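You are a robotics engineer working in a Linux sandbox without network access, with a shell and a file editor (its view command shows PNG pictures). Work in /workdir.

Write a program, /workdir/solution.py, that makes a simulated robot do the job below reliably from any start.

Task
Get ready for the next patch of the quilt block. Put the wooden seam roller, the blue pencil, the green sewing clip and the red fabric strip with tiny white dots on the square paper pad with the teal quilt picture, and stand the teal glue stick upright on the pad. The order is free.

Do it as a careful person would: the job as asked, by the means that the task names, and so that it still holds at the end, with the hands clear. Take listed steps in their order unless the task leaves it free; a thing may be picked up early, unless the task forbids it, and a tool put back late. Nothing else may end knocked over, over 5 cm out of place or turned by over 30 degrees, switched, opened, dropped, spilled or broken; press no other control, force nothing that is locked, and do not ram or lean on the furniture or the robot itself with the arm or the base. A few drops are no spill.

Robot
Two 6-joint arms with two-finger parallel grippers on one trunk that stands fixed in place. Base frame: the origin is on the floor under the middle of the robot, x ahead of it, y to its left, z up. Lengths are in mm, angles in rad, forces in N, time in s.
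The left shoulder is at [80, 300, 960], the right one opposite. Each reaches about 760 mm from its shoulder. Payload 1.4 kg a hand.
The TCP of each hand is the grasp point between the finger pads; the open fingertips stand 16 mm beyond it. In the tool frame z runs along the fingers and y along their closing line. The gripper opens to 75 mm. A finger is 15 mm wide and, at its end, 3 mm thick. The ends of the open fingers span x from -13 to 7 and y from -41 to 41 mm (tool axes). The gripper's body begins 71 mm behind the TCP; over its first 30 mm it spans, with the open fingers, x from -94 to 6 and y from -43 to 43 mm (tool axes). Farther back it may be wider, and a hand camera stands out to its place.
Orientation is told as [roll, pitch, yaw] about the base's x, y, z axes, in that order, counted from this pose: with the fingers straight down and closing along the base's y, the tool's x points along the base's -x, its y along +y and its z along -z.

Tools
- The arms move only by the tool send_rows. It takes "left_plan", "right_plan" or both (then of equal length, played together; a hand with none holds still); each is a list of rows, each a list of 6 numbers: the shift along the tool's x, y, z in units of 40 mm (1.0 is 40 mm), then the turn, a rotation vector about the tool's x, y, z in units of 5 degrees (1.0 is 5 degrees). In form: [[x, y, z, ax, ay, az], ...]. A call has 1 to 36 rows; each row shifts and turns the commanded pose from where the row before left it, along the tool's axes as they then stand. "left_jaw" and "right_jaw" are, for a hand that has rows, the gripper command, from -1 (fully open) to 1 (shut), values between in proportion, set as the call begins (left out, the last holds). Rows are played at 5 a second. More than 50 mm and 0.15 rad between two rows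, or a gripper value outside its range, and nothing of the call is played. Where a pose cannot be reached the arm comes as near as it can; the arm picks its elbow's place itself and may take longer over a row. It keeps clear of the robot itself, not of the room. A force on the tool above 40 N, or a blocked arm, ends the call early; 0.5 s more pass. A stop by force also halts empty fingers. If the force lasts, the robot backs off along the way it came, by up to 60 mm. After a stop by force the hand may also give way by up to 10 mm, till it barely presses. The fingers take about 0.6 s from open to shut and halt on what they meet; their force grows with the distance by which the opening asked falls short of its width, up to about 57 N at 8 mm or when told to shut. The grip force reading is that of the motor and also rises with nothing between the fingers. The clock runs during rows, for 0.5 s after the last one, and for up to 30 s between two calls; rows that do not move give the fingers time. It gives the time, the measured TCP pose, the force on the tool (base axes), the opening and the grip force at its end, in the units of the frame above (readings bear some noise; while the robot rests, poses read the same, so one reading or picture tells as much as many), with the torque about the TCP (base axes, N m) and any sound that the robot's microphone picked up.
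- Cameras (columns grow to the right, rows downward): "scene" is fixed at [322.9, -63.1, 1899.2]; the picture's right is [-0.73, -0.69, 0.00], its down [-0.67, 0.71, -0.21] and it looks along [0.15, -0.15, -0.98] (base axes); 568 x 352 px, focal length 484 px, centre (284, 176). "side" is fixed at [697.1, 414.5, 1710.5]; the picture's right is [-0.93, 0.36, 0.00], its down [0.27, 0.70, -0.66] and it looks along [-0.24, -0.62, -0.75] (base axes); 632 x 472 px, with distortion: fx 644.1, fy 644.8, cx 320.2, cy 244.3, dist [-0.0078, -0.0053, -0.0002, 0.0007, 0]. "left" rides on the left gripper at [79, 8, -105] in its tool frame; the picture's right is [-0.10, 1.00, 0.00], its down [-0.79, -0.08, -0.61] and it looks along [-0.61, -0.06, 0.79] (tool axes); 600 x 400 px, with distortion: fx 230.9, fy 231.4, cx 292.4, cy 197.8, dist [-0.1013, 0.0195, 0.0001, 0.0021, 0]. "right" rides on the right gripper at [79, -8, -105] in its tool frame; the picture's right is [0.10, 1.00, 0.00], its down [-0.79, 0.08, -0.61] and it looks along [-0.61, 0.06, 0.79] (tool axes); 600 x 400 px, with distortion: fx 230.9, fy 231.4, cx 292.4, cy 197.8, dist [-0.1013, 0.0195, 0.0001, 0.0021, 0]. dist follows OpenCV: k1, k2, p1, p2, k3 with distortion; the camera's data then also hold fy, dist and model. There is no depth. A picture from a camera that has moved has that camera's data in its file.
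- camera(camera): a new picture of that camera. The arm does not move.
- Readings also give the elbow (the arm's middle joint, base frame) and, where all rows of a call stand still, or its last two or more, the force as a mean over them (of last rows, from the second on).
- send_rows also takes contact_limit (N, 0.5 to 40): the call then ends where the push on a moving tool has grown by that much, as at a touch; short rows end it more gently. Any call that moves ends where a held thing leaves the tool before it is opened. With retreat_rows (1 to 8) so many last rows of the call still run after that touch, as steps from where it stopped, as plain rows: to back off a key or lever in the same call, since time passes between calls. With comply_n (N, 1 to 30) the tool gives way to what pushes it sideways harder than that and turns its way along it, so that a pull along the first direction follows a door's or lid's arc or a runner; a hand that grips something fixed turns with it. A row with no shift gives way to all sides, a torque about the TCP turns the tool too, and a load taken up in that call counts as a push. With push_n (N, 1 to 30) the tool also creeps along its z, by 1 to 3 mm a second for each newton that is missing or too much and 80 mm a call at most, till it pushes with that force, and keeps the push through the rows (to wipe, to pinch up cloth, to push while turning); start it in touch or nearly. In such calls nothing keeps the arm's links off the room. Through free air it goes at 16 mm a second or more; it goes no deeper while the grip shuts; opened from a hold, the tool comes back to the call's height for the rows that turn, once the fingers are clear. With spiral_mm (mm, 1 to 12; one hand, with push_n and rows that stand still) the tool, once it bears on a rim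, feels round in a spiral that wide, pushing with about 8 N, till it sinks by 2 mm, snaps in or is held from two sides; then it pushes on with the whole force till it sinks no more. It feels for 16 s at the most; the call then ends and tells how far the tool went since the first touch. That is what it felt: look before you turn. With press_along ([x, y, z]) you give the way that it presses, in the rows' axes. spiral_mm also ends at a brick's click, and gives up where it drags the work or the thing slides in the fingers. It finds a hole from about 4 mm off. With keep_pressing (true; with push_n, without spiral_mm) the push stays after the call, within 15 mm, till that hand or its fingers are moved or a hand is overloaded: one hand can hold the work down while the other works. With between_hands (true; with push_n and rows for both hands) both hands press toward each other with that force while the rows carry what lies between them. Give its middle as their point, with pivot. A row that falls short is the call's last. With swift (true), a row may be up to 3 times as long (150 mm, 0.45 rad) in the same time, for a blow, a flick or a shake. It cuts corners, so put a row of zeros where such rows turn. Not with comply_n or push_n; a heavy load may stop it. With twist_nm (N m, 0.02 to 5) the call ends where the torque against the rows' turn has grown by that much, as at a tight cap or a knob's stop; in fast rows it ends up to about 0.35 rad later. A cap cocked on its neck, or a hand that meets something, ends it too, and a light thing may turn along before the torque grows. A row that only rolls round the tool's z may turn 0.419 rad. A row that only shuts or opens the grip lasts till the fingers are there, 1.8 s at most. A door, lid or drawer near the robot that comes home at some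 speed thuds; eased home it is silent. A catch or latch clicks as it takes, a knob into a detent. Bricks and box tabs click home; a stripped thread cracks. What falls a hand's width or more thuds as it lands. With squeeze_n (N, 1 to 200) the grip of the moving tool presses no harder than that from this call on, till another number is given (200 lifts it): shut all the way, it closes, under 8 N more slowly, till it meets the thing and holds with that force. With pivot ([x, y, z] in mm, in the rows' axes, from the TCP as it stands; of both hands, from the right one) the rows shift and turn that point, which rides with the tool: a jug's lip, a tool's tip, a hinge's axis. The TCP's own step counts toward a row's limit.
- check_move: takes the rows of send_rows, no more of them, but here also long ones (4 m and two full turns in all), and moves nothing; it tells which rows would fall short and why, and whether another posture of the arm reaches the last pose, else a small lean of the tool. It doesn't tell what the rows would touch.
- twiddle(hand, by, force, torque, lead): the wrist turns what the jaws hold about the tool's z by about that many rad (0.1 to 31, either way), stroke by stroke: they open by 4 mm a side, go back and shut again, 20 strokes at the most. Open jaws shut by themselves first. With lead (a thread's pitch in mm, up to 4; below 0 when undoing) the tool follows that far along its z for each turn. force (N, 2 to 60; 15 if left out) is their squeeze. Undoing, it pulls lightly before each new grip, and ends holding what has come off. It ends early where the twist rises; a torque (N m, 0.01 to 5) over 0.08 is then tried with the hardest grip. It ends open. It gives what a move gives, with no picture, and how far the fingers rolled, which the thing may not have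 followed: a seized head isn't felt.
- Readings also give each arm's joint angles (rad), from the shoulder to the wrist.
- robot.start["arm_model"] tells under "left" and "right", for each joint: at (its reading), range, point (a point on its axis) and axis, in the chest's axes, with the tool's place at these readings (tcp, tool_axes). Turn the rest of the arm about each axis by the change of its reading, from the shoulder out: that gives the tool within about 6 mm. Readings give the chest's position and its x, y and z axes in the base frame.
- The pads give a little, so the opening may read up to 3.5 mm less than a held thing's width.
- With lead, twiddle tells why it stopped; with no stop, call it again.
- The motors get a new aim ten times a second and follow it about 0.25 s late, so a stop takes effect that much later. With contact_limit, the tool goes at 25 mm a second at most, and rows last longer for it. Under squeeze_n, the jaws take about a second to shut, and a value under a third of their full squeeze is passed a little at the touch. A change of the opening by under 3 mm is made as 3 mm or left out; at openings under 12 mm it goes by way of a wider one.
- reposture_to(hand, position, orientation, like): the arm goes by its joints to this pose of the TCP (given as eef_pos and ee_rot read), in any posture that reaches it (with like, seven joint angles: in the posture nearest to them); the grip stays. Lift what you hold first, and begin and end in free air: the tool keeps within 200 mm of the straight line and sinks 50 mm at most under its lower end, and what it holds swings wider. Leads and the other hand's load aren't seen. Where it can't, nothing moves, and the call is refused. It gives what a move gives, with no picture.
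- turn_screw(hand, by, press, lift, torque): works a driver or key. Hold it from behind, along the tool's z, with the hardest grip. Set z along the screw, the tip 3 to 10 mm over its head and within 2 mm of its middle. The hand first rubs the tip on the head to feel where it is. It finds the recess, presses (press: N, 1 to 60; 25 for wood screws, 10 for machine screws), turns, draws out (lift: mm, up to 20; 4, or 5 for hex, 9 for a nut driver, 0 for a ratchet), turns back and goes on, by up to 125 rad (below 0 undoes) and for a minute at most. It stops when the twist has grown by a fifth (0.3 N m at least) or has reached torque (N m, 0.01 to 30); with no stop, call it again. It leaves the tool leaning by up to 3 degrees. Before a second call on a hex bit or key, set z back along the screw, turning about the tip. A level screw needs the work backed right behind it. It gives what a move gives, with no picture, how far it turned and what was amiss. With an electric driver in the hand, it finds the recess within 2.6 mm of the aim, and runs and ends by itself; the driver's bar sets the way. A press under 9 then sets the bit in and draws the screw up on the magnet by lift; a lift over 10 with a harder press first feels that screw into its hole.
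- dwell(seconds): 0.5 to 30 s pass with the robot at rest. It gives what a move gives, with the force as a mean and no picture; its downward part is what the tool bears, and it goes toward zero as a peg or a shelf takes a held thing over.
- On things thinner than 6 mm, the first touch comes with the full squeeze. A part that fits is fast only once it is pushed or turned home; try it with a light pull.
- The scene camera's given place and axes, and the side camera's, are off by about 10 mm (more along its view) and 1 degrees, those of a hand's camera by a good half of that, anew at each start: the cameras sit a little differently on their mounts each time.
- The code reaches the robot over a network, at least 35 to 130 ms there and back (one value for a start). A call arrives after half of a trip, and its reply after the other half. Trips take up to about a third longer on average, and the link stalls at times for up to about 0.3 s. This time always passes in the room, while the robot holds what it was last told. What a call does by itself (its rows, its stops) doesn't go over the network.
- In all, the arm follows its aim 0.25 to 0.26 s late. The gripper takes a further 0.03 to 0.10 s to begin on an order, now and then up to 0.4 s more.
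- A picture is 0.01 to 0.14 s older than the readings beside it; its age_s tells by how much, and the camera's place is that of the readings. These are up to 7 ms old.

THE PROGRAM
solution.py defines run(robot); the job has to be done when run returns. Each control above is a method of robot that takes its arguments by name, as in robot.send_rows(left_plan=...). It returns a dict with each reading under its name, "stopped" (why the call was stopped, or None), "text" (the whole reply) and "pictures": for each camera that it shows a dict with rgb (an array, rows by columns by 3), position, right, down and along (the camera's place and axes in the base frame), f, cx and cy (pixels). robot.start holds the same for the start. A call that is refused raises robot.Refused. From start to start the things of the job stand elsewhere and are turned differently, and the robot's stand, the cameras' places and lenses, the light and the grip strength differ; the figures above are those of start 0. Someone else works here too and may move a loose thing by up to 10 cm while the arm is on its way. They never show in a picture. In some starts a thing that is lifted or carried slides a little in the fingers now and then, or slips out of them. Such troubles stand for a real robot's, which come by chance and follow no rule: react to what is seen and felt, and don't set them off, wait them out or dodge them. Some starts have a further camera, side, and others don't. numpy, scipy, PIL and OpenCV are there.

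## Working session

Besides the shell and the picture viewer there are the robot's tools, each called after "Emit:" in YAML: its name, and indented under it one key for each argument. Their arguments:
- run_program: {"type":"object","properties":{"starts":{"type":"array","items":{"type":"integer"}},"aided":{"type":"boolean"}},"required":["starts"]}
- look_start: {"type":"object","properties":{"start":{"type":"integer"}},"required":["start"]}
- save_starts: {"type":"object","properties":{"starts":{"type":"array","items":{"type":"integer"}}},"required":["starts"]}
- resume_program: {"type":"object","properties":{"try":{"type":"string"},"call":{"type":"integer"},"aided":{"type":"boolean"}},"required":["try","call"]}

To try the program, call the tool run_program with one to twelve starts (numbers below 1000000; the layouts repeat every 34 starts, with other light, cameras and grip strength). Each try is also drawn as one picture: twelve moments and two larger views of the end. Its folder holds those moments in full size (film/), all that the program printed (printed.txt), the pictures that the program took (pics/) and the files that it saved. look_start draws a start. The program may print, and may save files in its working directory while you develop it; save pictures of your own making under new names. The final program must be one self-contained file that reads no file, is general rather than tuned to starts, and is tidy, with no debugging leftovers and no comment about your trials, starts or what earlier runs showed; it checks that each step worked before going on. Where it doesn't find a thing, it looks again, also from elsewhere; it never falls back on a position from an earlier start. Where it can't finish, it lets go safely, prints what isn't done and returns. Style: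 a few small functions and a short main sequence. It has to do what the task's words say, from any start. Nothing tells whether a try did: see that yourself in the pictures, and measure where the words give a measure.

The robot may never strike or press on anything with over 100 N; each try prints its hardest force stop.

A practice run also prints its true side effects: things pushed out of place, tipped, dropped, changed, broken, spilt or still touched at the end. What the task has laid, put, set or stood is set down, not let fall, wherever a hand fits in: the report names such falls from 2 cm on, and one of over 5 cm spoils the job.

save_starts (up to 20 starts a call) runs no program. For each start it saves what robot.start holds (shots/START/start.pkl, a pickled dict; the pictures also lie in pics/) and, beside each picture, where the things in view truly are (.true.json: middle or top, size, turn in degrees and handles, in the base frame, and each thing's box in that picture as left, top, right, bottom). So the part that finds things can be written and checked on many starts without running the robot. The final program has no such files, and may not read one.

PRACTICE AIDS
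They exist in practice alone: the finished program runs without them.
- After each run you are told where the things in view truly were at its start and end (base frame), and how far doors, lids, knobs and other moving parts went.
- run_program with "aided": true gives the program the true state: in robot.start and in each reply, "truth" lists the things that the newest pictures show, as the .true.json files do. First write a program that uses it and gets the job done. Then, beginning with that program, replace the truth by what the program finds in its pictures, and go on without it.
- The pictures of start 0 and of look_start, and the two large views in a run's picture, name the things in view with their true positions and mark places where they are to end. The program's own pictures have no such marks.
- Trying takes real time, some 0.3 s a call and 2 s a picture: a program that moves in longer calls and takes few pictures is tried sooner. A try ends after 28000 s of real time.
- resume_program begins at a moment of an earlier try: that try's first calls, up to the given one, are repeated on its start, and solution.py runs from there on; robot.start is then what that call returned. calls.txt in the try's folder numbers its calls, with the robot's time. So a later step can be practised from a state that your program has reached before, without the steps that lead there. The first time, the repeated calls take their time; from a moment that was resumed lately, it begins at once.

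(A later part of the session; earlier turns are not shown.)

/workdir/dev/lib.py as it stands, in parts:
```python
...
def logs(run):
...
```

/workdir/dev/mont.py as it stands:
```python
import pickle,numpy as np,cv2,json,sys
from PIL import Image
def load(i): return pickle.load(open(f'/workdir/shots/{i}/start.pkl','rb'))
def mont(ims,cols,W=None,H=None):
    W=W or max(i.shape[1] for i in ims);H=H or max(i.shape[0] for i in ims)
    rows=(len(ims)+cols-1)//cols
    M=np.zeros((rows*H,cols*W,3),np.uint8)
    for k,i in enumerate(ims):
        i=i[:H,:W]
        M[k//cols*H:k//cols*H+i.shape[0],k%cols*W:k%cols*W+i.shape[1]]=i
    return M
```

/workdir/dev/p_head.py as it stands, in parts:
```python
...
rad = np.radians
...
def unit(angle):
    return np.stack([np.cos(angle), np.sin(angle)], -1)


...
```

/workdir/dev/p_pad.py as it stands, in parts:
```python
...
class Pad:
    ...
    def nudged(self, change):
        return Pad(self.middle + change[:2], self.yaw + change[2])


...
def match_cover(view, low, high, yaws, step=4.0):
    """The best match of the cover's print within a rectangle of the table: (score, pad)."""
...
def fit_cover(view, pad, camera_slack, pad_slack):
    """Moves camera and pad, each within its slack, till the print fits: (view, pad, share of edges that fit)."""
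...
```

Emit:
run_program:
  starts: [4,12,19,3,5,8,0,1,14]
  aided: true

```text
start 4: the program ran to its end; ended at 99 s after 50 calls; force stops 0; side effects: none; picture: runs/012_start4/film.png
truly, at the start (base frame, mm): dotted fabric strip middle [539.0, -26.0, 902.0], its own corners [[490.0, -2.0, 900.0], [496.0, -38.0, 900.0], [588.0, -48.0, 900.0], [582.0, -11.0, 900.0]], 100% lying open; foundation paper pad middle [385.0, 128.0, 903.0], turned 16.0 degrees; seam roller middle [431.0, 380.0, 911.0], turned -147.0 degrees; pencil middle [371.0, -188.0, 904.0], turned -180.0 degrees; sewing clip middle [360.0, -61.0, 904.0], turned 18.0 degrees; glue stick middle [610.0, 120.0, 942.0], turned -90.0 degrees; seam roller wheel middle [380.0, 346.0, 915.0], turned to 9.5 degrees (shut 0.0, open 360.0); glue stick cap middle [610.0, 120.0, 982.0], turned -90.0 degrees; green clip jaw middle [361.0, -61.0, 908.0], turned to -0.0 degrees (shut 0.0, open 36.0); spare bobbin middle [628.0, -487.0, 912.0], turned -90.0 degrees; wound bobbin middle [628.0, -523.0, 912.0], turned -90.0 degrees; wound bobbin middle [668.0, -487.0, 912.0], turned -90.0 degrees; spare bobbin middle [668.0, -523.0, 912.0], turned -90.0 degrees; bobbin tray middle [670.0, -505.0, 908.0], turned -90.0 degrees
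truly, at the end (base frame, mm): dotted fabric strip middle [543.0, -23.0, 905.0], its own corners [[498.0, 4.0, 900.0], [501.0, -31.0, 900.0], [586.0, -44.0, 904.0], [583.0, -21.0, 901.0]], 83% lying open; foundation paper pad middle [385.0, 128.0, 903.0], turned 16.0 degrees; seam roller middle [431.0, 380.0, 911.0], turned -147.0 degrees; pencil middle [371.0, -188.0, 904.0], turned -180.0 degrees; sewing clip middle [360.0, -61.0, 904.0], turned 18.0 degrees; glue stick middle [610.0, 120.0, 942.0], turned -90.0 degrees; pale dotted fabric strip middle [683.0, -17.0, 903.0], its own corners [[630.0, 17.0, 903.0], [628.0, -20.0, 903.0], [737.0, -48.0, 903.0], [738.0, -11.0, 903.0]], 100% lying open; pale flowered fabric strip middle [685.0, -21.0, 904.0], its own corners [[628.0, 6.0, 904.0], [631.0, -31.0, 903.0], [742.0, -45.0, 903.0], [739.0, -8.0, 903.0]], 100% lying open; plain fabric strip middle [686.0, -25.0, 905.0], its own corners [[628.0, -1.0, 907.0], [632.0, -36.0, 903.0], [744.0, -48.0, 903.0], [740.0, -11.0, 904.0]], 100% lying open; glue stick cap middle [610.0, 120.0, 982.0], turned -90.0 degrees; dark striped fabric strip middle [683.0, -101.0, 903.0], its own corners [[616.0, -67.0, 903.0], [615.0, -104.0, 903.0], [750.0, -132.0, 904.0], [751.0, -95.0, 904.0]], 100% lying open; dark leafy fabric strip middle [684.0, -106.0, 905.0], its own corners [[618.0, -71.0, 904.0], [616.0, -107.0, 903.0], [750.0, -138.0, 903.0], [752.0, -102.0, 905.0]], 100% lying open; green clip jaw middle [361.0, -61.0, 908.0], turned to -0.0 degrees (shut 0.0, open 36.0); seam allowance ruler middle [673.0, -195.0, 904.0], turned -4.0 degrees; seam roller wheel middle [380.0, 346.0, 915.0], turned to 9.5 degrees (shut 0.0, open 360.0); bobbin cover middle [849.0, -52.0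, 990.0], slid to 0.0 (shut 0.0, open 45.0)
truly, parts that move: seam roller wheel turns from 0 (shut) to 360 (open) degrees: 9.5 at the start, 9.5 to 9.5 on the way, 9.5 at the end; green clip jaw turns from 0 (shut) to 36 (open) degrees: -0 at the start, -0 to -0 on the way, -0 at the end; bobbin cover slides from 0 (shut) to 45 (open) mm: 0 at the start, 0 to 0 on the way, 0 at the end
sim 99 s, real 70 s

start 12: the program ran to its end; ended at 112 s after 64 calls; force stops 0; side effects: none; picture: runs/012_start12/film.png
truly, at the start (base frame, mm): dotted fabric strip middle [539.0, -226.0, 902.0], its own corners [[490.0, -202.0, 900.0], [496.0, -238.0, 900.0], [588.0, -248.0, 900.0], [582.0, -211.0, 900.0]], 100% lying open; foundation paper pad middle [424.0, -67.0, 903.0], turned 6.0 degrees; seam roller middle [368.0, 108.0, 911.0], turned -140.0 degrees; pencil middle [456.0, -347.0, 904.0], turned 24.0 degrees; sewing clip middle [323.0, -235.0, 904.0], turned 48.0 degrees; glue stick middle [610.0, -80.0, 942.0], turned -90.0 degrees; seam roller wheel middle [320.0, 68.0, 915.0], turned to 9.5 degrees (shut 0.0, open 360.0); green clip jaw middle [324.0, -234.0, 908.0], turned to -0.0 degrees (shut 0.0, open 36.0); iron cord middle [619.0, 415.0, 921.0]
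truly, at the end (base frame, mm): dotted fabric strip middle [534.0, -209.0, 902.0], its own corners [[481.0, -210.0, 900.0], [503.0, -240.0, 901.0], [585.0, -209.0, 900.0], [565.0, -179.0, 902.0]], 100% lying open; foundation paper pad middle [424.0, -67.0, 903.0], turned 6.0 degrees; seam roller middle [368.0, 108.0, 911.0], turned -140.0 degrees; pencil middle [456.0, -347.0, 904.0], turned 24.0 degrees; sewing clip middle [323.0, -235.0, 904.0], turned 48.0 degrees; glue stick middle [610.0, -80.0, 942.0], turned -90.0 degrees; pale dotted fabric strip middle [683.0, -217.0, 903.0], its own corners [[630.0, -183.0, 903.0], [628.0, -220.0, 903.0], [737.0, -248.0, 903.0], [738.0, -211.0, 903.0]], 100% lying open; pale flowered fabric strip middle [685.0, -221.0, 904.0], its own corners [[628.0, -194.0, 904.0], [631.0, -231.0, 903.0], [742.0, -245.0, 903.0], [739.0, -208.0, 903.0]], 100% lying open; plain fabric strip middle [686.0, -225.0, 905.0], its own corners [[628.0, -201.0, 907.0], [632.0, -236.0, 903.0], [744.0, -248.0, 903.0], [740.0, -211.0, 904.0]], 100% lying open; glue stick cap middle [610.0, -80.0, 982.0], turned -90.0 degrees; dark striped fabric strip middle [683.0, -301.0, 903.0], its own corners [[616.0, -267.0, 903.0], [615.0, -304.0, 903.0], [750.0, -332.0, 904.0], [751.0, -295.0, 904.0]], 100% lying open; dark leafy fabric strip middle [684.0, -306.0, 905.0], its own corners [[618.0, -271.0, 904.0], [616.0, -307.0, 903.0], [750.0, -338.0, 903.0], [752.0, -302.0, 905.0]], 100% lying open; green clip jaw middle [324.0, -234.0, 908.0], turned to -0.0 degrees (shut 0.0, open 36.0); seam allowance ruler middle [673.0, -395.0, 904.0], turned -4.0 degrees; bobbin cover middle [849.0, -252.0, 990.0], slid to 0.0 (shut 0.0, open 45.0); presser foot middle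 [856.0, -308.0, 1022.0], slid to 8.9 (shut 0.0, open 9.0)
truly, parts that move: seam roller wheel turns from 0 (shut) to 360 (open) degrees: 9.5 at the start, 9.5 to 9.5 on the way, 9.5 at the end; green clip jaw turns from 0 (shut) to 36 (open) degrees: -0 at the start, -0 to -0 on the way, -0 at the end; iron heat dial turns from 0 (shut) to 210 (open) degrees: 0 at the start, 0 to 0 on the way, 0 at the end; bobbin cover slides from 0 (shut) to 45 (open) mm: 0 at the start, 0 to 0 on the way, 0 at the end; thread tension dial turns from -90 (shut) to 90 (open) degrees: -0 at the start, -0 to -0 on the way, -0 at the end; presser foot slides from 0 (shut) to 9 (open) mm: 8.9 at the start, 8.9 to 8.9 on the way, 8.9 at the end
sim 112 s, real 78 s

start 19: the program ran to its end; ended at 78 s after 36 calls; force stops 0; side effects: none; picture: runs/012_start19/film.png
truly, at the start (base frame, mm): dotted fabric strip middle [539.0, 74.0, 902.0], its own corners [[490.0, 98.0, 900.0], [496.0, 62.0, 900.0], [588.0, 52.0, 900.0], [582.0, 89.0, 900.0]], 100% lying open; foundation paper pad middle [422.0, 229.0, 903.0], turned -170.0 degrees; seam roller middle [400.0, 474.0, 911.0], turned -140.0 degrees; pencil middle [356.0, -95.0, 904.0], turned 38.0 degrees; sewing clip middle [440.0, 33.0, 904.0], turned 67.0 degrees; glue stick middle [610.0, 220.0, 942.0], turned -90.0 degrees; seam roller wheel middle [352.0, 434.0, 915.0], turned to 9.5 degrees (shut 0.0, open 360.0); glue stick cap middle [610.0, 220.0, 982.0], turned -90.0 degrees; green clip jaw middle [440.0, 34.0, 908.0], turned to -0.0 degrees (shut 0.0, open 36.0); wound bobbin middle [628.0, -423.0, 912.0], turned -90.0 degrees; spare bobbin middle [628.0, -387.0, 912.0], turned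 -90.0 degrees; spare bobbin middle [668.0, -423.0, 912.0], turned -90.0 degrees
truly, at the end (base frame, mm): dotted fabric strip middle [539.0, 76.0, 903.0], its own corners [[493.0, 102.0, 900.0], [497.0, 65.0, 900.0], [581.0, 48.0, 900.0], [582.0, 85.0, 900.0]], 100% lying open; foundation paper pad middle [422.0, 229.0, 903.0], turned -170.0 degrees; seam roller middle [400.0, 474.0, 911.0], turned -140.0 degrees; pencil middle [356.0, -95.0, 904.0], turned 38.0 degrees; sewing clip middle [440.0, 33.0, 904.0], turned 67.0 degrees; glue stick middle [610.0, 220.0, 942.0], turned -90.0 degrees; green clip jaw middle [440.0, 34.0, 908.0], turned to -0.0 degrees (shut 0.0, open 36.0); glue stick cap middle [610.0, 220.0, 982.0], turned -90.0 degrees; pale dotted fabric strip middle [683.0, 83.0, 903.0], its own corners [[630.0, 117.0, 903.0], [628.0, 80.0, 903.0], [737.0, 52.0, 903.0], [738.0, 89.0, 903.0]], 100% lying open; pale flowered fabric strip middle [685.0, 79.0, 904.0], its own corners [[628.0, 106.0, 904.0], [631.0, 69.0, 903.0], [742.0, 55.0, 903.0], [739.0, 92.0, 903.0]], 100% lying open; plain fabric strip middle [686.0, 75.0, 905.0], its own corners [[628.0, 99.0, 907.0], [632.0, 64.0, 903.0], [744.0, 52.0, 903.0], [740.0, 89.0, 904.0]], 100% lying open; dark striped fabric strip middle [683.0, -1.0, 903.0], its own corners [[616.0, 33.0, 903.0], [615.0, -4.0, 903.0], [750.0, -32.0, 904.0], [751.0, 5.0, 904.0]], 100% lying open; dark leafy fabric strip middle [684.0, -6.0, 905.0], its own corners [[618.0, 29.0, 904.0], [616.0, -7.0, 903.0], [750.0, -38.0, 903.0], [752.0, -2.0, 905.0]], 100% lying open; seam allowance ruler middle [673.0, -95.0, 904.0], turned -4.0 degrees; bobbin cover middle [849.0, 48.0, 990.0], slid to 0.0 (shut 0.0, open 45.0);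 thread tension dial middle [808.0, 4.0, 1140.0], turned to -0.0 degrees (shut -90.0, open 90.0)
truly, parts that move: seam roller wheel turns from 0 (shut) to 360 (open) degrees: 9.5 at the start, 9.5 to 9.5 on the way, 9.5 at the end; green clip jaw turns from 0 (shut) to 36 (open) degrees: -0 at the start, -0 to -0 on the way, -0 at the end; iron heat dial turns from 0 (shut) to 210 (open) degrees: 0 at the start, 0 to 0 on the way, 0 at the end; bobbin cover slides from 0 (shut) to 45 (open) mm: 0 at the start, 0 to 0 on the way, 0 at the end; thread tension dial turns from -90 (shut) to 90 (open) degrees: -0 at the start, -0 to -0 on the way, -0 at the end; presser foot slides from 0 (shut) to 9 (open) mm: 8.9 at the start, 8.9 to 8.9 on the way, 8.9 at the end
sim 78 s, real 48 s

start 3: the program ran to its end; ended at 112 s after 61 calls; force stops 0; side effects: none; picture: runs/012_start3/film.png
truly, at the start (base frame, mm): dotted fabric strip middle [539.0, -26.0, 902.0], its own corners [[490.0, -2.0, 900.0], [496.0, -38.0, 900.0], [588.0, -48.0, 900.0], [582.0, -11.0, 900.0]], 100% lying open; foundation paper pad middle [404.0, 202.0, 903.0], turned -136.0 degrees; seam roller middle [458.0, 429.0, 911.0], turned -178.0 degrees; pencil middle [416.0, -177.0, 904.0], turned 158.0 degrees; sewing clip middle [374.0, -86.0, 904.0], turned -48.0 degrees; glue stick middle [610.0, 120.0, 942.0], turned -90.0 degrees; seam roller wheel middle [396.0, 427.0, 915.0], turned to 9.5 degrees (shut 0.0, open 360.0); glue stick cap middle [610.0, 120.0, 982.0], turned -90.0 degrees; spare bobbin middle [628.0, -487.0, 912.0], turned -90.0 degrees; green clip jaw middle [375.0, -87.0, 908.0], turned to -0.0 degrees (shut 0.0, open 36.0); wound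 bobbin middle [628.0, -523.0, 912.0], turned -90.0 degrees; wound bobbin middle [668.0, -487.0, 912.0], turned -90.0 degrees; spare bobbin middle [668.0, -523.0, 912.0], turned -90.0 degrees
truly, at the end (base frame, mm): dotted fabric strip middle [515.0, 30.0, 903.0], its own corners [[469.0, 57.0, 900.0], [472.0, 22.0, 900.0], [561.0, 4.0, 900.0], [552.0, 37.0, 900.0]], 100% lying open; foundation paper pad middle [404.0, 202.0, 903.0], turned -136.0 degrees; seam roller middle [458.0, 429.0, 911.0], turned -178.0 degrees; pencil middle [416.0, -177.0, 904.0], turned 158.0 degrees; sewing clip middle [374.0, -86.0, 904.0], turned -48.0 degrees; glue stick middle [610.0, 120.0, 942.0], turned -90.0 degrees; green clip jaw middle [375.0, -87.0, 908.0], turned to -0.0 degrees (shut 0.0, open 36.0); glue stick cap middle [610.0, 120.0, 982.0], turned -90.0 degrees; pale dotted fabric strip middle [683.0, -17.0, 903.0], its own corners [[630.0, 17.0, 903.0], [628.0, -20.0, 903.0], [737.0, -48.0, 903.0], [738.0, -11.0, 903.0]], 100% lying open; pale flowered fabric strip middle [685.0, -21.0, 904.0], its own corners [[628.0, 6.0, 904.0], [631.0, -31.0, 903.0], [742.0, -45.0, 903.0], [739.0, -8.0, 903.0]], 100% lying open; plain fabric strip middle [686.0, -25.0, 905.0], its own corners [[628.0, -1.0, 907.0], [632.0, -36.0, 903.0], [744.0, -48.0, 903.0], [740.0, -11.0, 904.0]], 100% lying open; dark striped fabric strip middle [683.0, -101.0, 903.0], its own corners [[616.0, -67.0, 903.0], [615.0, -104.0, 903.0], [750.0, -132.0, 904.0], [751.0, -95.0, 904.0]], 100% lying open; dark leafy fabric strip middle [684.0, -106.0, 905.0], its own corners [[618.0, -71.0, 904.0], [616.0, -107.0, 903.0], [750.0, -138.0, 903.0], [752.0, -102.0, 905.0]], 100% lying open; seam roller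 wheel middle [396.0, 427.0, 915.0], turned to 9.5 degrees (shut 0.0, open 360.0); seam allowance ruler middle [673.0, -195.0, 904.0], turned -4.0 degrees; bobbin cover middle [849.0, -52.0, 990.0], slid to 0.0 (shut 0.0, open 45.0)
truly, parts that move: seam roller wheel turns from 0 (shut) to 360 (open) degrees: 9.5 at the start, 9.5 to 9.5 on the way, 9.5 at the end; green clip jaw turns from 0 (shut) to 36 (open) degrees: -0 at the start, -0 to -0 on the way, -0 at the end; iron heat dial turns from 0 (shut) to 210 (open) degrees: 0 at the start, 0 to 0 on the way, 0 at the end; bobbin cover slides from 0 (shut) to 45 (open) mm: 0 at the start, 0 to 0 on the way, 0 at the end
sim 112 s, real 76 s

start 5: the program ran to its end; ended at 70 s after 36 calls; force stops 0; side effects: none; picture: runs/012_start5/film.png
truly, at the start (base frame, mm): dotted fabric strip middle [589.0, -276.0, 902.0], its own corners [[540.0, -252.0, 900.0], [546.0, -288.0, 900.0], [638.0, -298.0, 900.0], [632.0, -261.0, 900.0]], 100% lying open; foundation paper pad middle [485.0, -123.0, 903.0], turned -11.0 degrees; seam roller middle [530.0, 149.0, 911.0], turned 24.0 degrees; pencil middle [586.0, -359.0, 905.0], turned 41.0 degrees; sewing clip middle [429.0, -362.0, 904.0], turned 138.0 degrees; glue stick middle [660.0, -130.0, 942.0], turned -90.0 degrees; green clip jaw middle [428.0, -361.0, 908.0], turned to -0.0 degrees (shut 0.0, open 36.0); seam roller wheel middle [586.0, 174.0, 915.0], turned to 9.5 degrees (shut 0.0, open 360.0); iron cord middle [669.0, 365.0, 921.0]; glue stick cap middle [660.0, -130.0, 982.0], turned -90.0 degrees; pale dotted fabric strip middle [733.0, -267.0, 903.0], its own corners [[680.0, -233.0, 903.0], [678.0, -270.0,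 903.0], [787.0, -298.0, 903.0], [788.0, -261.0, 903.0]], 100% lying open; pale flowered fabric strip middle [735.0, -271.0, 904.0], its own corners [[678.0, -244.0, 904.0], [681.0, -281.0, 903.0], [792.0, -295.0, 903.0], [789.0, -258.0, 903.0]], 100% lying open; dark striped fabric strip middle [733.0, -351.0, 903.0], its own corners [[666.0, -317.0, 903.0], [665.0, -354.0, 903.0], [800.0, -382.0, 904.0], [801.0, -345.0, 904.0]], 100% lying open; plain fabric strip middle [736.0, -275.0, 905.0], its own corners [[678.0, -251.0, 907.0], [682.0, -286.0, 903.0], [794.0, -298.0, 903.0], [790.0, -261.0, 904.0]], 100% lying open; dark leafy fabric strip middle [734.0, -356.0, 905.0], its own corners [[668.0, -321.0, 904.0], [666.0, -357.0, 903.0], [800.0, -388.0, 903.0], [802.0, -352.0, 905.0]], 100% lying open; seam allowance ruler middle [723.0, -445.0, 904.0], turned -4.0 degrees
truly, at the end (base frame, mm): dotted fabric strip middle [592.0, -282.0, 904.0], its own corners [[548.0, -262.0, 900.0], [557.0, -288.0, 912.0], [624.0, -316.0, 900.0], [635.0, -281.0, 900.0]], 90% lying open; foundation paper pad middle [477.0, -43.0, 903.0], turned -10.0 degrees; seam roller middle [530.0, 149.0, 911.0], turned 24.0 degrees; pencil middle [586.0, -359.0, 905.0], turned 41.0 degrees; sewing clip middle [429.0, -362.0, 904.0], turned 138.0 degrees; glue stick middle [660.0, -130.0, 942.0], turned -90.0 degrees; pale dotted fabric strip middle [733.0, -267.0, 903.0], its own corners [[680.0, -233.0, 903.0], [678.0, -270.0, 903.0], [787.0, -298.0, 903.0], [788.0, -261.0, 903.0]], 100% lying open; pale flowered fabric strip middle [735.0, -271.0, 904.0], its own corners [[678.0, -244.0, 904.0], [681.0, -281.0, 903.0], [792.0, -295.0, 903.0], [789.0, -258.0, 903.0]], 100% lying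 open; plain fabric strip middle [736.0, -275.0, 905.0], its own corners [[678.0, -251.0, 907.0], [682.0, -286.0, 903.0], [794.0, -298.0, 903.0], [790.0, -261.0, 904.0]], 100% lying open; glue stick cap middle [660.0, -130.0, 982.0], turned -90.0 degrees; dark striped fabric strip middle [733.0, -351.0, 903.0], its own corners [[666.0, -317.0, 903.0], [665.0, -354.0, 903.0], [800.0, -382.0, 904.0], [801.0, -345.0, 904.0]], 100% lying open; dark leafy fabric strip middle [734.0, -356.0, 905.0], its own corners [[668.0, -321.0, 904.0], [666.0, -357.0, 903.0], [800.0, -388.0, 903.0], [802.0, -352.0, 905.0]], 100% lying open; green clip jaw middle [428.0, -361.0, 908.0], turned to -0.0 degrees (shut 0.0, open 36.0); seam allowance ruler middle [723.0, -445.0, 904.0], turned -4.0 degrees; bobbin cover middle [899.0, -302.0, 990.0], slid to 0.0 (shut 0.0, open 45.0); thread tension dial middle [858.0, -346.0, 1140.0], turned to -0.0 degrees (shut -90.0, open 90.0)
truly, parts that move: green clip jaw turns from 0 (shut) to 36 (open) degrees: -0 at the start, -0 to -0 on the way, -0 at the end; seam roller wheel turns from 0 (shut) to 360 (open) degrees: 9.5 at the start, 9.5 to 9.5 on the way, 9.5 at the end; iron heat dial turns from 0 (shut) to 210 (open) degrees: 0 at the start, 0 to 0 on the way, 0 at the end; bobbin cover slides from 0 (shut) to 45 (open) mm: 0 at the start, 0 to 0 on the way, 0 at the end; thread tension dial turns from -90 (shut) to 90 (open) degrees: -0 at the start, -0 to -0 on the way, -0 at the end; presser foot slides from 0 (shut) to 9 (open) mm: 8.9 at the start, 8.9 to 8.9 on the way, 8.9 at the end
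sim 69 s, real 50 s

start 8: the program ran to its end; ended at 70 s after 33 calls; force stops 0; side effects: none; picture: runs/012_start8/film.png
truly, at the start (base frame, mm): dotted fabric strip middle [539.0, -226.0, 902.0], its own corners [[490.0, -202.0, 900.0], [496.0, -238.0, 900.0], [588.0, -248.0, 900.0], [582.0, -211.0, 900.0]], 100% lying open; foundation paper pad middle [452.0, -59.0, 903.0], turned -91.0 degrees; seam roller middle [440.0, 122.0, 911.0], turned -54.0 degrees; pencil middle [517.0, -388.0, 904.0], turned -126.0 degrees; sewing clip middle [330.0, -242.0, 904.0], turned 175.0 degrees; glue stick middle [610.0, -80.0, 942.0], turned -90.0 degrees; green clip jaw middle [329.0, -242.0, 908.0], turned to -0.0 degrees (shut 0.0, open 36.0); seam roller wheel middle [476.0, 71.0, 915.0], turned to 9.5 degrees (shut 0.0, open 360.0); iron cord middle [619.0, 415.0, 921.0]
truly, at the end (base frame, mm): dotted fabric strip middle [540.0, -230.0, 903.0], its own corners [[495.0, -208.0, 900.0], [497.0, -241.0, 900.0], [588.0, -250.0, 900.0], [580.0, -214.0, 900.0]], 100% lying open; foundation paper pad middle [452.0, -59.0, 903.0], turned -91.0 degrees; seam roller middle [440.0, 122.0, 911.0], turned -54.0 degrees; pencil middle [517.0, -388.0, 904.0], turned -126.0 degrees; sewing clip middle [330.0, -242.0, 904.0], turned 175.0 degrees; glue stick middle [610.0, -80.0, 942.0], turned -90.0 degrees; pale dotted fabric strip middle [683.0, -217.0, 903.0], its own corners [[630.0, -183.0, 903.0], [628.0, -220.0, 903.0], [737.0, -248.0, 903.0], [738.0, -211.0, 903.0]], 100% lying open; pale flowered fabric strip middle [685.0, -221.0, 904.0], its own corners [[628.0, -194.0, 904.0], [631.0, -231.0, 903.0], [742.0, -245.0, 903.0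], [739.0, -208.0, 903.0]], 100% lying open; plain fabric strip middle [686.0, -225.0, 905.0], its own corners [[628.0, -201.0, 907.0], [632.0, -236.0, 903.0], [744.0, -248.0, 903.0], [740.0, -211.0, 904.0]], 100% lying open; glue stick cap middle [610.0, -80.0, 982.0], turned -90.0 degrees; dark striped fabric strip middle [683.0, -301.0, 903.0], its own corners [[616.0, -267.0, 903.0], [615.0, -304.0, 903.0], [750.0, -332.0, 904.0], [751.0, -295.0, 904.0]], 100% lying open; dark leafy fabric strip middle [684.0, -306.0, 905.0], its own corners [[618.0, -271.0, 904.0], [616.0, -307.0, 903.0], [750.0, -338.0, 903.0], [752.0, -302.0, 905.0]], 100% lying open; green clip jaw middle [329.0, -242.0, 908.0], turned to -0.0 degrees (shut 0.0, open 36.0); seam allowance ruler middle [673.0, -395.0, 904.0], turned -4.0 degrees; seam roller wheel middle [476.0, 71.0, 915.0], turned to 9.5 degrees (shut 0.0, open 360.0); bobbin cover middle [849.0, -252.0, 990.0], slid to 0.0 (shut 0.0, open 45.0)
truly, parts that move: green clip jaw turns from 0 (shut) to 36 (open) degrees: -0 at the start, -0 to -0 on the way, -0 at the end; seam roller wheel turns from 0 (shut) to 360 (open) degrees: 9.5 at the start, 9.5 to 9.5 on the way, 9.5 at the end; iron heat dial turns from 0 (shut) to 210 (open) degrees: 0 at the start, 0 to 0 on the way, 0 at the end; bobbin cover slides from 0 (shut) to 45 (open) mm: 0 at the start, 0 to 0 on the way, 0 at the end
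sim 70 s, real 50 s

start 0: the program ran to its end; ended at 77 s after 38 calls; force stops 0; side effects: none; picture: runs/012_start0/film.png
truly, at the start (base frame, mm): dotted fabric strip middle [589.0, -276.0, 902.0], its own corners [[540.0, -252.0, 900.0], [546.0, -288.0, 900.0], [638.0, -298.0, 900.0], [632.0, -261.0, 900.0]], 100% lying open; foundation paper pad middle [520.0, -120.0, 903.0], turned -90.0 degrees; seam roller middle [481.0, 56.0, 911.0], turned -124.0 degrees; pencil middle [487.0, -352.0, 904.0], turned -109.0 degrees; sewing clip middle [382.0, -239.0, 904.0], turned 166.0 degrees; glue stick middle [660.0, -130.0, 942.0], turned -90.0 degrees; green clip jaw middle [381.0, -239.0, 908.0], turned to -0.0 degrees (shut 0.0, open 36.0); seam roller wheel middle [446.0, 5.0, 915.0], turned to 9.5 degrees (shut 0.0, open 360.0); iron cord middle [669.0, 365.0, 921.0]; glue stick cap middle [660.0, -130.0, 982.0], turned -90.0 degrees; pale dotted fabric strip middle [733.0, -267.0, 903.0], its own corners [[680.0, -233.0, 903.0], [678.0, -270.0, 903.0], [787.0, -298.0, 903.0], [788.0, -261.0, 903.0]], 100% lying open; pale flowered fabric strip middle [735.0, -271.0, 904.0], its own corners [[678.0, -244.0, 904.0], [681.0, -281.0, 903.0], [792.0, -295.0, 903.0], [789.0, -258.0, 903.0]], 100% lying open; dark striped fabric strip middle [733.0, -351.0, 903.0], its own corners [[666.0, -317.0, 903.0], [665.0, -354.0, 903.0], [800.0, -382.0, 904.0], [801.0, -345.0, 904.0]], 100% lying open; plain fabric strip middle [736.0, -275.0, 905.0], its own corners [[678.0, -251.0, 907.0], [682.0, -286.0, 903.0], [794.0, -298.0, 903.0], [790.0, -261.0, 904.0]], 100% lying open; dark leafy fabric strip middle [734.0, -356.0, 905.0], its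 own corners [[668.0, -321.0, 904.0], [666.0, -357.0, 903.0], [800.0, -388.0, 903.0], [802.0, -352.0, 905.0]], 100% lying open; seam allowance ruler middle [723.0, -445.0, 904.0], turned -4.0 degrees
truly, at the end (base frame, mm): dotted fabric strip middle [591.0, -279.0, 903.0], its own corners [[544.0, -256.0, 900.0], [548.0, -289.0, 900.0], [633.0, -305.0, 900.0], [633.0, -269.0, 900.0]], 95% lying open; foundation paper pad middle [520.0, -120.0, 903.0], turned -90.0 degrees; seam roller middle [481.0, 56.0, 911.0], turned -124.0 degrees; pencil middle [487.0, -352.0, 904.0], turned -109.0 degrees; sewing clip middle [382.0, -239.0, 904.0], turned 166.0 degrees; glue stick middle [660.0, -130.0, 942.0], turned -90.0 degrees; pale dotted fabric strip middle [733.0, -267.0, 903.0], its own corners [[680.0, -233.0, 903.0], [678.0, -270.0, 903.0], [787.0, -298.0, 903.0], [788.0, -261.0, 903.0]], 100% lying open; pale flowered fabric strip middle [735.0, -271.0, 904.0], its own corners [[678.0, -244.0, 904.0], [681.0, -281.0, 903.0], [792.0, -295.0, 903.0], [789.0, -258.0, 903.0]], 100% lying open; plain fabric strip middle [736.0, -275.0, 905.0], its own corners [[678.0, -251.0, 907.0], [682.0, -286.0, 903.0], [794.0, -298.0, 903.0], [790.0, -261.0, 904.0]], 100% lying open; glue stick cap middle [660.0, -130.0, 982.0], turned -90.0 degrees; dark striped fabric strip middle [733.0, -351.0, 903.0], its own corners [[666.0, -317.0, 903.0], [665.0, -354.0, 903.0], [800.0, -382.0, 904.0], [801.0, -345.0, 904.0]], 100% lying open; dark leafy fabric strip middle [734.0, -356.0, 905.0], its own corners [[668.0, -321.0, 904.0], [666.0, -357.0, 903.0], [800.0, -388.0, 903.0], [802.0, -352.0, 905.0]], 100% lying open; green clip jaw middle [381.0, -239.0, 908.0], turned to -0.0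 degrees (shut 0.0, open 36.0); seam allowance ruler middle [723.0, -445.0, 904.0], turned -4.0 degrees; seam roller wheel middle [446.0, 5.0, 915.0], turned to 9.5 degrees (shut 0.0, open 360.0); bobbin cover middle [899.0, -302.0, 990.0], slid to 0.0 (shut 0.0, open 45.0)
truly, parts that move: green clip jaw turns from 0 (shut) to 36 (open) degrees: -0 at the start, -0 to -0 on the way, -0 at the end; seam roller wheel turns from 0 (shut) to 360 (open) degrees: 9.5 at the start, 9.5 to 9.5 on the way, 9.5 at the end; iron heat dial turns from 0 (shut) to 210 (open) degrees: 0 at the start, 0 to 0 on the way, 0 at the end; bobbin cover slides from 0 (shut) to 45 (open) mm: 0 at the start, 0 to 0 on the way, 0 at the end; presser foot slides from 0 (shut) to 9 (open) mm: 8.9 at the start, 8.9 to 8.9 on the way, 8.9 at the end
sim 77 s, real 52 s

start 1: the program ran to its end; ended at 83 s after 38 calls; force stops 0; side effects: none; picture: runs/012_start1/film.png
truly, at the start (base frame, mm): dotted fabric strip middle [539.0, 74.0, 902.0], its own corners [[490.0, 98.0, 900.0], [496.0, 62.0, 900.0], [588.0, 52.0, 900.0], [582.0, 89.0, 900.0]], 100% lying open; foundation paper pad middle [434.0, 230.0, 903.0], turned -163.0 degrees; seam roller middle [483.0, 490.0, 911.0], turned -71.0 degrees; pencil middle [406.0, -46.0, 904.0], turned -107.0 degrees; sewing clip middle [519.0, 3.0, 904.0], turned -75.0 degrees; glue stick middle [610.0, 220.0, 942.0], turned -90.0 degrees; seam roller wheel middle [503.0, 432.0, 915.0], turned to 9.5 degrees (shut 0.0, open 360.0); glue stick cap middle [610.0, 220.0, 982.0], turned -90.0 degrees; green clip jaw middle [519.0, 2.0, 908.0], turned to -0.0 degrees (shut 0.0, open 36.0); wound bobbin middle [628.0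, -423.0, 912.0], turned -90.0 degrees; spare bobbin middle [628.0, -387.0, 912.0], turned -90.0 degrees
truly, at the end (base frame, mm): dotted fabric strip middle [523.0, 85.0, 903.0], its own corners [[474.0, 106.0, 900.0], [482.0, 72.0, 900.0], [566.0, 61.0, 900.0], [565.0, 99.0, 900.0]], 100% lying open; foundation paper pad middle [434.0, 230.0, 903.0], turned -163.0 degrees; seam roller middle [483.0, 490.0, 911.0], turned -71.0 degrees; pencil middle [406.0, -46.0, 904.0], turned -107.0 degrees; sewing clip middle [519.0, 3.0, 904.0], turned -75.0 degrees; glue stick middle [610.0, 220.0, 942.0], turned -90.0 degrees; green clip jaw middle [519.0, 2.0, 908.0], turned to -0.0 degrees (shut 0.0, open 36.0); pale dotted fabric strip middle [683.0, 83.0, 903.0], its own corners [[630.0, 117.0, 903.0], [628.0, 80.0, 903.0], [737.0, 52.0, 903.0], [738.0, 89.0, 903.0]], 100% lying open; pale flowered fabric strip middle [685.0, 79.0, 904.0], its own corners [[628.0, 106.0, 904.0], [631.0, 69.0, 903.0], [742.0, 55.0, 903.0], [739.0, 92.0, 903.0]], 100% lying open; plain fabric strip middle [686.0, 75.0, 905.0], its own corners [[628.0, 99.0, 907.0], [632.0, 64.0, 903.0], [744.0, 52.0, 903.0], [740.0, 89.0, 904.0]], 100% lying open; glue stick cap middle [610.0, 220.0, 982.0], turned -90.0 degrees; dark striped fabric strip middle [683.0, -1.0, 903.0], its own corners [[616.0, 33.0, 903.0], [615.0, -4.0, 903.0], [750.0, -32.0, 904.0], [751.0, 5.0, 904.0]], 100% lying open; dark leafy fabric strip middle [684.0, -6.0, 905.0], its own corners [[618.0, 29.0, 904.0], [616.0, -7.0, 903.0], [750.0, -38.0, 903.0], [752.0, -2.0, 905.0]], 100% lying open; seam allowance ruler middle [673.0, -95.0, 904.0], turned -4.0 degrees; bobbin cover middle [849.0, 48.0, 990.0], slid to 0.0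 (shut 0.0, open 45.0); seam roller wheel middle [503.0, 432.0, 915.0], turned to 9.5 degrees (shut 0.0, open 360.0)
truly, parts that move: seam roller wheel turns from 0 (shut) to 360 (open) degrees: 9.5 at the start, 9.5 to 9.5 on the way, 9.5 at the end; green clip jaw turns from 0 (shut) to 36 (open) degrees: -0 at the start, -0 to -0 on the way, -0 at the end; iron heat dial turns from 0 (shut) to 210 (open) degrees: 0 at the start, 0 to 0 on the way, 0 at the end; bobbin cover slides from 0 (shut) to 45 (open) mm: 0 at the start, 0 to 0 on the way, 0 at the end; thread tension dial turns from -90 (shut) to 90 (open) degrees: -0 at the start, -0 to -0 on the way, -0 at the end; presser foot slides from 0 (shut) to 9 (open) mm: 8.9 at the start, 8.9 to 8.9 on the way, 8.9 at the end
sim 82 s, real 57 s

start 14: the program ran to its end; ended at 75 s after 37 calls; force stops 0; side effects: none; picture: runs/012_start14/film.png
truly, at the start (base frame, mm): dotted fabric strip middle [589.0, 124.0, 902.0], its own corners [[540.0, 148.0, 900.0], [546.0, 112.0, 900.0], [638.0, 102.0, 900.0], [632.0, 139.0, 900.0]], 100% lying open; foundation paper pad middle [515.0, 265.0, 903.0], turned 97.0 degrees; seam roller middle [540.0, 399.0, 911.0], turned 179.0 degrees; pencil middle [570.0, 1.0, 905.0], turned -4.0 degrees; sewing clip middle [410.0, 23.0, 904.0], turned -77.0 degrees; glue stick middle [660.0, 270.0, 942.0], turned -90.0 degrees; seam roller wheel middle [478.0, 399.0, 915.0], turned to 9.5 degrees (shut 0.0, open 360.0); green clip jaw middle [410.0, 22.0, 908.0], turned to -0.0 degrees (shut 0.0, open 36.0); glue stick cap middle [660.0, 270.0, 982.0], turned -90.0 degrees; wound bobbin middle [718.0, -337.0, 912.0], turned -90.0 degrees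; bobbin tray middle [720.0, -355.0, 908.0], turned -90.0 degrees
truly, at the end (base frame, mm): dotted fabric strip middle [571.0, 135.0, 902.0], its own corners [[519.0, 144.0, 900.0], [533.0, 112.0, 900.0], [621.0, 128.0, 900.0], [606.0, 161.0, 900.0]], 100% lying open; foundation paper pad middle [515.0, 265.0, 903.0], turned 97.0 degrees; seam roller middle [540.0, 399.0, 911.0], turned 179.0 degrees; pencil middle [570.0, 1.0, 905.0], turned -4.0 degrees; sewing clip middle [410.0, 23.0, 904.0], turned -77.0 degrees; glue stick middle [660.0, 270.0, 942.0], turned -90.0 degrees; pale dotted fabric strip middle [733.0, 133.0, 903.0], its own corners [[680.0, 167.0, 903.0], [678.0, 130.0, 903.0], [787.0, 102.0, 903.0], [788.0, 139.0, 903.0]], 100% lying open; pale flowered fabric strip middle [735.0, 129.0, 904.0], its own corners [[678.0, 156.0, 904.0], [681.0, 119.0, 903.0], [792.0, 105.0, 903.0], [789.0, 142.0, 903.0]], 100% lying open; plain fabric strip middle [736.0, 125.0, 905.0], its own corners [[678.0, 149.0, 907.0], [682.0, 114.0, 903.0], [794.0, 102.0, 903.0], [790.0, 139.0, 904.0]], 100% lying open; glue stick cap middle [660.0, 270.0, 982.0], turned -90.0 degrees; dark striped fabric strip middle [733.0, 49.0, 903.0], its own corners [[666.0, 83.0, 903.0], [665.0, 46.0, 903.0], [800.0, 18.0, 904.0], [801.0, 55.0, 904.0]], 100% lying open; dark leafy fabric strip middle [734.0, 44.0, 905.0], its own corners [[668.0, 79.0, 904.0], [666.0, 43.0, 903.0], [800.0, 12.0, 903.0], [802.0, 48.0, 905.0]], 100% lying open; green clip jaw middle [410.0, 22.0, 908.0], turned to -0.0 degrees (shut 0.0, open 36.0); seam allowance ruler middle [723.0, -45.0, 904.0], turned -4.0 degrees; seam roller wheel middle [478.0, 399.0, 915.0], turned to 9.5 degrees (shut 0.0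, open 360.0); bobbin cover middle [899.0, 98.0, 990.0], slid to 0.0 (shut 0.0, open 45.0)
truly, parts that move: seam roller wheel turns from 0 (shut) to 360 (open) degrees: 9.5 at the start, 9.5 to 9.5 on the way, 9.5 at the end; green clip jaw turns from 0 (shut) to 36 (open) degrees: -0 at the start, -0 to -0 on the way, -0 at the end; iron heat dial turns from 0 (shut) to 210 (open) degrees: 0 at the start, 0 to 0 on the way, 0 at the end; bobbin cover slides from 0 (shut) to 45 (open) mm: 0 at the start, 0 to 0 on the way, 0 at the end; presser foot slides from 0 (shut) to 9 (open) mm: 8.9 at the start, 8.9 to 8.9 on the way, 8.9 at the end
sim 75 s, real 52 s
```

```bash
cd /workdir/runs && for d in 012_start*; do echo $d; grep -E "RES|STOP" $d/dbg.txt | cut -c8-150; done
```

```text
012_start0
   STOP None ["right hand out of reach, approached as far as the arm can: row 1 (row 1: the arm can't take that pose from this posture; short b
RES 0 R tilt 25 lag -3 w 1.8 1.8 moved [ 2. -3.] -> (0.95, 909.0)
012_start1
RES 0 R tilt 30 lag 7 w 1.8 1.8 moved [-16.  11.] -> (1.0, 908.0)
012_start12
RES 0 P tilt 15 lag 7 w 0.0 0.0 moved [5.1 5.9] -> (1.0, 904.0)
RES 1 Q tilt 20 lag 8 w 0.0 0.0 moved [ 1.2 13. ] -> (1.0, 905.0)
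RES 2 R tilt 20 lag 6 w 1.8 1.8 moved [-11.   -1.8] -> (1.0, 907.0)
012_start14
RES 0 R tilt 35 lag 14 w 1.8 1.8 moved [-18.1  10.9] -> (1.0, 907.0)
012_start19
RES 0 P tilt 25 lag 13 w 1.4 1.4 moved [-0.  2.] -> (1.0, 909.0)
012_start3
RES 0 Q tilt 35 lag 4 w 0.0 0.0 moved [ 5.1 12. ] -> (1.0, 905.0)
RES 1 R tilt 40 lag 1 w 0.0 0.0 moved [-12.9  21.1] -> (1.0, 910.0)
RES 2 P tilt 35 lag -10 w 0.0 0.0 moved [-15.9  23.1] -> (1.0, 910.0)
012_start4
RES 0 P tilt 30 lag 7 w 0.0 0.0 moved [6.  5.1] -> (1.0, 905.0)
RES 1 Q tilt 50 lag 18 w 1.6 1.6 moved [-2. -2.] -> (0.83, 916.0)
012_start5
RES 0 Q tilt 25 lag 7 w 1.6 1.6 moved [ 3. -6.] -> (0.9, 915.0)
012_start8
RES 0 Q tilt 20 lag 9 w 1.4 1.4 moved [ 1. -4.] -> (1.0, 909.0)
```

```bash
cd /workdir/dev;  export OMP_NUM_THREADS=1 OPENBLAS_NUM_THREADS=1; cut -c1-110 ../runs/012_start5/calls.txt | tail -40; python3 - <<'E'
from lib import *
for r in ('012_start5','007_start5'):
  try:
    for l in logs(r):
        t=l['truth'].get('foundation paper pad');print(r,l['tag'],l['t'],t and t['centre'])
  except Exception as e:print(e)
E
```

```text
1 3.2 s send_rows
2 6.7 s send_rows
3 9.9 s send_rows
4 13.4 s send_rows
5 13.5 s camera
6 18.5 s send_rows
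7 18.6 s camera
8 22.6 s send_rows
9 22.7 s camera
10 30.0 s send_rows
11 30.1 s camera
12 33.2 s send_rows
13 33.2 s camera
14 39.5 s send_rows
15 39.6 s camera
16 42.8 s send_rows
17 42.8 s camera
18 48.0 s send_rows
19 48.0 s camera
20 49.6 s send_rows
21 50.8 s send_rows
22 52.9 s send_rows
23 53.0 s camera
24 55.6 s send_rows
25 55.6 s camera
26 58.2 s send_rows
27 58.2 s camera
28 59.6 s send_rows
29 60.7 s send_rows
30 61.7 s send_rows
31 62.6 s send_rows
32 64.4 s send_rows
33 65.3 s send_rows
34 67.3 s send_rows
35 69.4 s send_rows
36 69.5 s camera
012_start5 find 13.4 [485.0, -123.0, 903.0]
012_start5 beforeQ 48.0 [477.0, -43.0, 903.0]
012_start5 downQ 52.9 [477.0, -43.0, 903.0]
012_start5 shutQ 55.6 [477.0, -43.0, 903.0]
012_start5 liftedQ 58.2 [477.0, -43.0, 903.0]
012_start5 afterQ 69.4 [477.0, -43.0, 903.0]
007_start5 nosight 35.3 [485.0, -123.0, 903.0]
007_start5 find 89.3 [485.0, -123.0, 903.0]
007_start5 find 97.3 [485.0, -123.0, 903.0]
007_start5 find 99.2 [485.0, -123.0, 903.0]
007_start5 carried 127.2 [485.0, -123.0, 903.0]
007_start5 find 140.6 [485.0, -123.0, 903.0]
007_start5 find 147.3 [485.0, -123.0, 903.0]
007_start5 find 151.7 [485.0, -123.0, 903.0]
007_start5 find 153.5 [485.0, -123.0, 903.0]
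007_start5 find 168.9 [485.0, -123.0, 903.0]
007_start5 find 172.2 [485.0, -123.0, 903.0]
007_start5 find 176.7 [485.0, -123.0, 903.0]
007_start5 find 178.5 [485.0, -123.0, 903.0]
007_start5 carried 195.8 [485.0, -123.0, 903.0]
007_start5 find 209.6 [485.0, -125.0, 903.0]
007_start5 find 215.6 [485.0, -125.0, 903.0]
007_start5 find 222.2 [485.0, -125.0, 903.0]
007_start5 find 224.0 [485.0, -125.0, 903.0]
007_start5 carried 243.4 [485.0, -125.0, 903.0]
007_start5 find 255.6 [484.0, -125.0, 903.0]
007_start5 find 260.8 [484.0, -125.0, 903.0]
007_start5 find 268.9 [484.0, -125.0, 903.0]
007_start5 find 270.7 [484.0, -125.0, 903.0]
007_start5 carried 290.0 [484.0, -125.0, 903.0]
007_start5 find 303.0 [485.0, -125.0, 903.0]
007_start5 find 311.8 [485.0, -125.0, 903.0]
007_start5 find 321.7 [485.0, -125.0, 903.0]
007_start5 find 323.8 [485.0, -125.0, 903.0]
007_start5 carried 339.1 [485.0, -125.0, 903.0]
007_start5 find 351.8 [485.0, -125.0, 903.0]
007_start5 find 358.4 [485.0, -125.0, 903.0]
```

View /workdir/runs/012_start5/film.png

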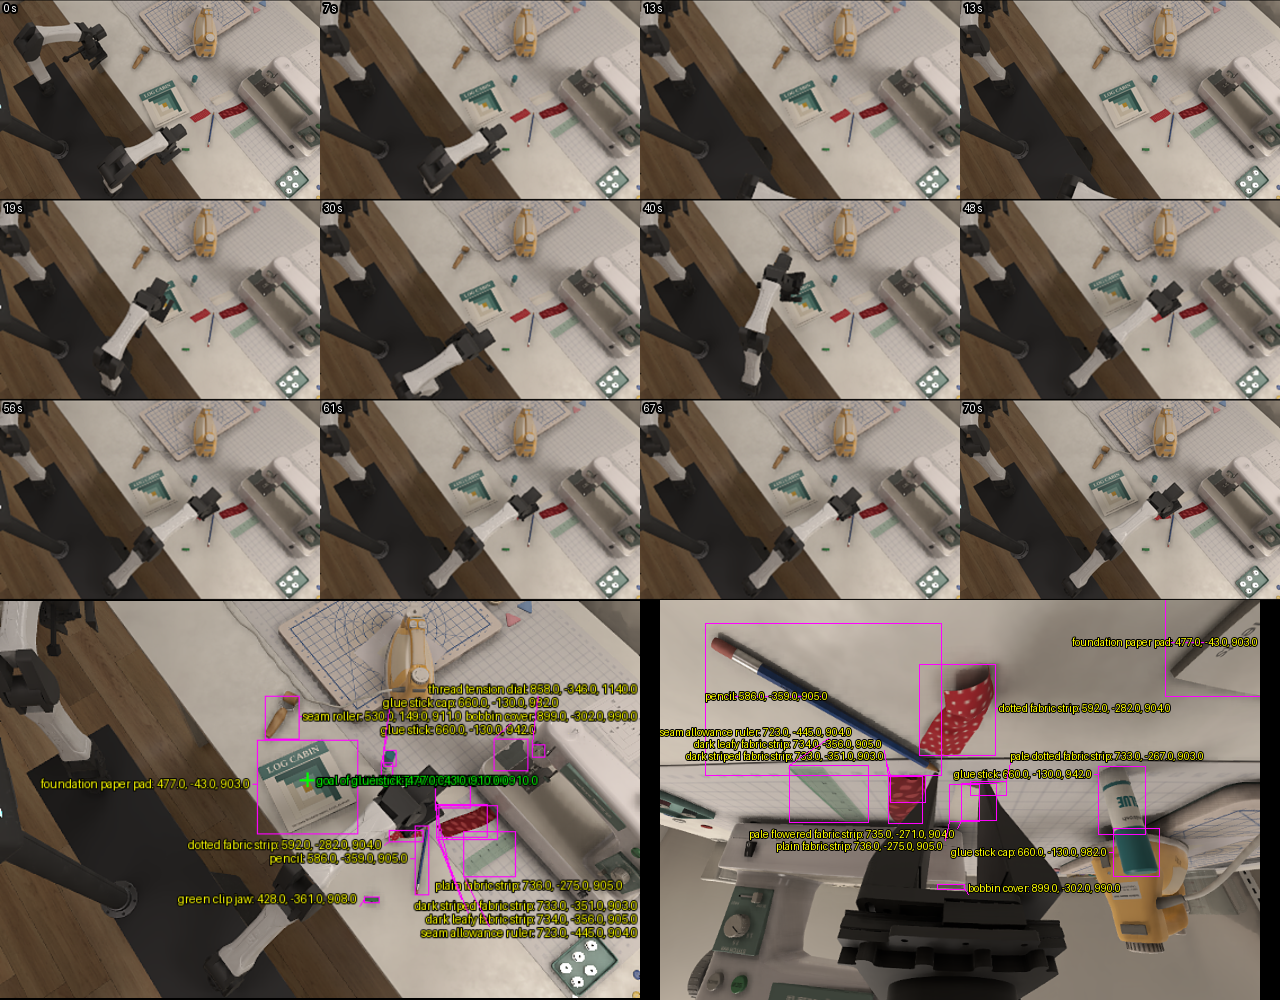

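```bash
cd /workdir/dev;  export OMP_NUM_THREADS=1 OPENBLAS_NUM_THREADS=1; ls ../runs/010_start4/pics | head -20; cat ../runs/010_start4/pics/$(ls ../runs/010_start4/pics | grep scene.json | sed -n 5p) | head -c 600; cat > t22.py <<'E'
from lib import *
import glob,json
for run in sorted(glob.glob('/workdir/runs/010_start*')):
    run=run.split('/')[-1];L=logs(run)
    sc=[l for l in L if l.get('scene')]
    out=[]
    for l in L:
        if l['tag']!='carried':continue
        ref=[s for s in sc if s['t']<l['t']][-1]
        fs=[(abs(json.load(open(f)).get('time_s',0)-l['t']),f) for f in glob.glob(f'/workdir/runs/{run}/pics/*scene.json')]
        d,f=min(fs);rgb=np.float32(np.array(Image.open(f[:-4]+'png').convert('RGB')))
        v=replace(ref['view'],rgb=rgb)
        for true,pad in ((1,ref['pad']),(0,ref['pad'].nudged(np.r_[np.random.uniform(30,100)*unit(np.random.uniform(0,7)),np.random.uniform(-.3,.3)]))):
            t0=time.time()
            s,match=match_cover(v,pad.middle-130,pad.middle+130,rad(np.arange(0,360,6)))
            (_,old,a),(_,new,b)=(fit_cover(v,p,(0,0),(10,.1)) for p in(pad,match))
            got=new if b>a+.1 else old
            out.append('%s%.2f/%.2f:%.0f'%('' if true else 'M',a,b,np.linalg.norm(got.middle-ref['pad'].middle)))
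    print(run,'%.1f %.1f'%(d,time.time()-t0),' '.join(out))
E
python3 t22.py
```

```text
000_left.json
000_left.png
000_right.json
000_right.png
000_scene.json
000_scene.png
000_side.json
000_side.png
004_scene.json
004_scene.png
006_left.json
006_left.png
009_left.json
009_left.png
012_left.json
012_left.png
015_left.json
015_left.png
018_left.json
018_left.png
{"position": [285.6, -189.9, 1937.7], "right": [0.9329, -0.36, 0.0], "down": [-0.3527, -0.9139, -0.2011], "along": [0.0724, 0.1876, -0.9796], "f": 385.9, "cx": 284.0, "cy": 176.0, "age_s": 0.119}010_start12 340.3 0.1 0.86/0.86:0 M0.07/0.86:0 0.86/0.86:1 M0.19/0.86:1 0.86/0.86:6 M0.08/0.86:6 0.86/0.86:5 M0.10/0.86:5 0.86/0.86:5 M0.10/0.86:5
010_start13 328.2 0.1 0.86/0.87:0 M0.10/0.86:0 0.86/0.86:2 M0.16/0.86:2 0.86/0.86:2 M0.43/0.86:2 0.86/0.86:2 M0.37/0.86:2 0.86/0.86:1 M0.21/0.87:1
010_start14 326.7 0.1 0.85/0.86:0 M0.06/0.85:0 0.85/0.86:0 M0.06/0.85:0 0.85/0.85:0 M0.13/0.85:0 0.86/0.85:2 M0.19/0.85:2 0.85/0.85:2 M0.07/0.85:2
010_start15 364.4 0.1 0.86/0.86:0 M0.09/0.86:0 0.86/0.86:0 M0.37/0.86:0 0.86/0.86:0 M0.12/0.86:0 0.86/0.86:5 M0.12/0.86:5 0.86/0.86:5 M0.24/0.86:5
010_start17 304.4 0.1 0.86/0.86:0 M0.13/0.86:0 0.51/0.86:12 M0.09/0.86:12 0.51/0.86:12 M0.13/0.86:12 0.51/0.86:15 M0.09/0.86:15 0.51/0.86:16 M0.08/0.86:16
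010_start18 332.3 0.1 0.80/0.80:0 M0.26/0.79:0 0.79/0.81:9 M0.07/0.80:9 0.80/0.81:9 M0.04/0.79:9 0.43/0.79:9 M0.12/0.81:9 0.79/0.79:9 M0.05/0.79:9
010_start3 376.5 0.1 0.86/0.86:0 M0.10/0.86:0 0.86/0.86:1 M0.14/0.86:1 0.86/0.86:1 M0.11/0.86:1 0.86/0.86:3 M0.07/0.86:3 0.86/0.86:3 M0.08/0.86:3
010_start4 354.8 0.1 0.86/0.86:0 M0.09/0.86:0 0.86/0.86:10 M0.11/0.86:10 0.86/0.86:10 M0.13/0.86:10 0.19/0.86:14 M0.06/0.86:14 0.43/0.86:15 M0.11/0.86:15
```

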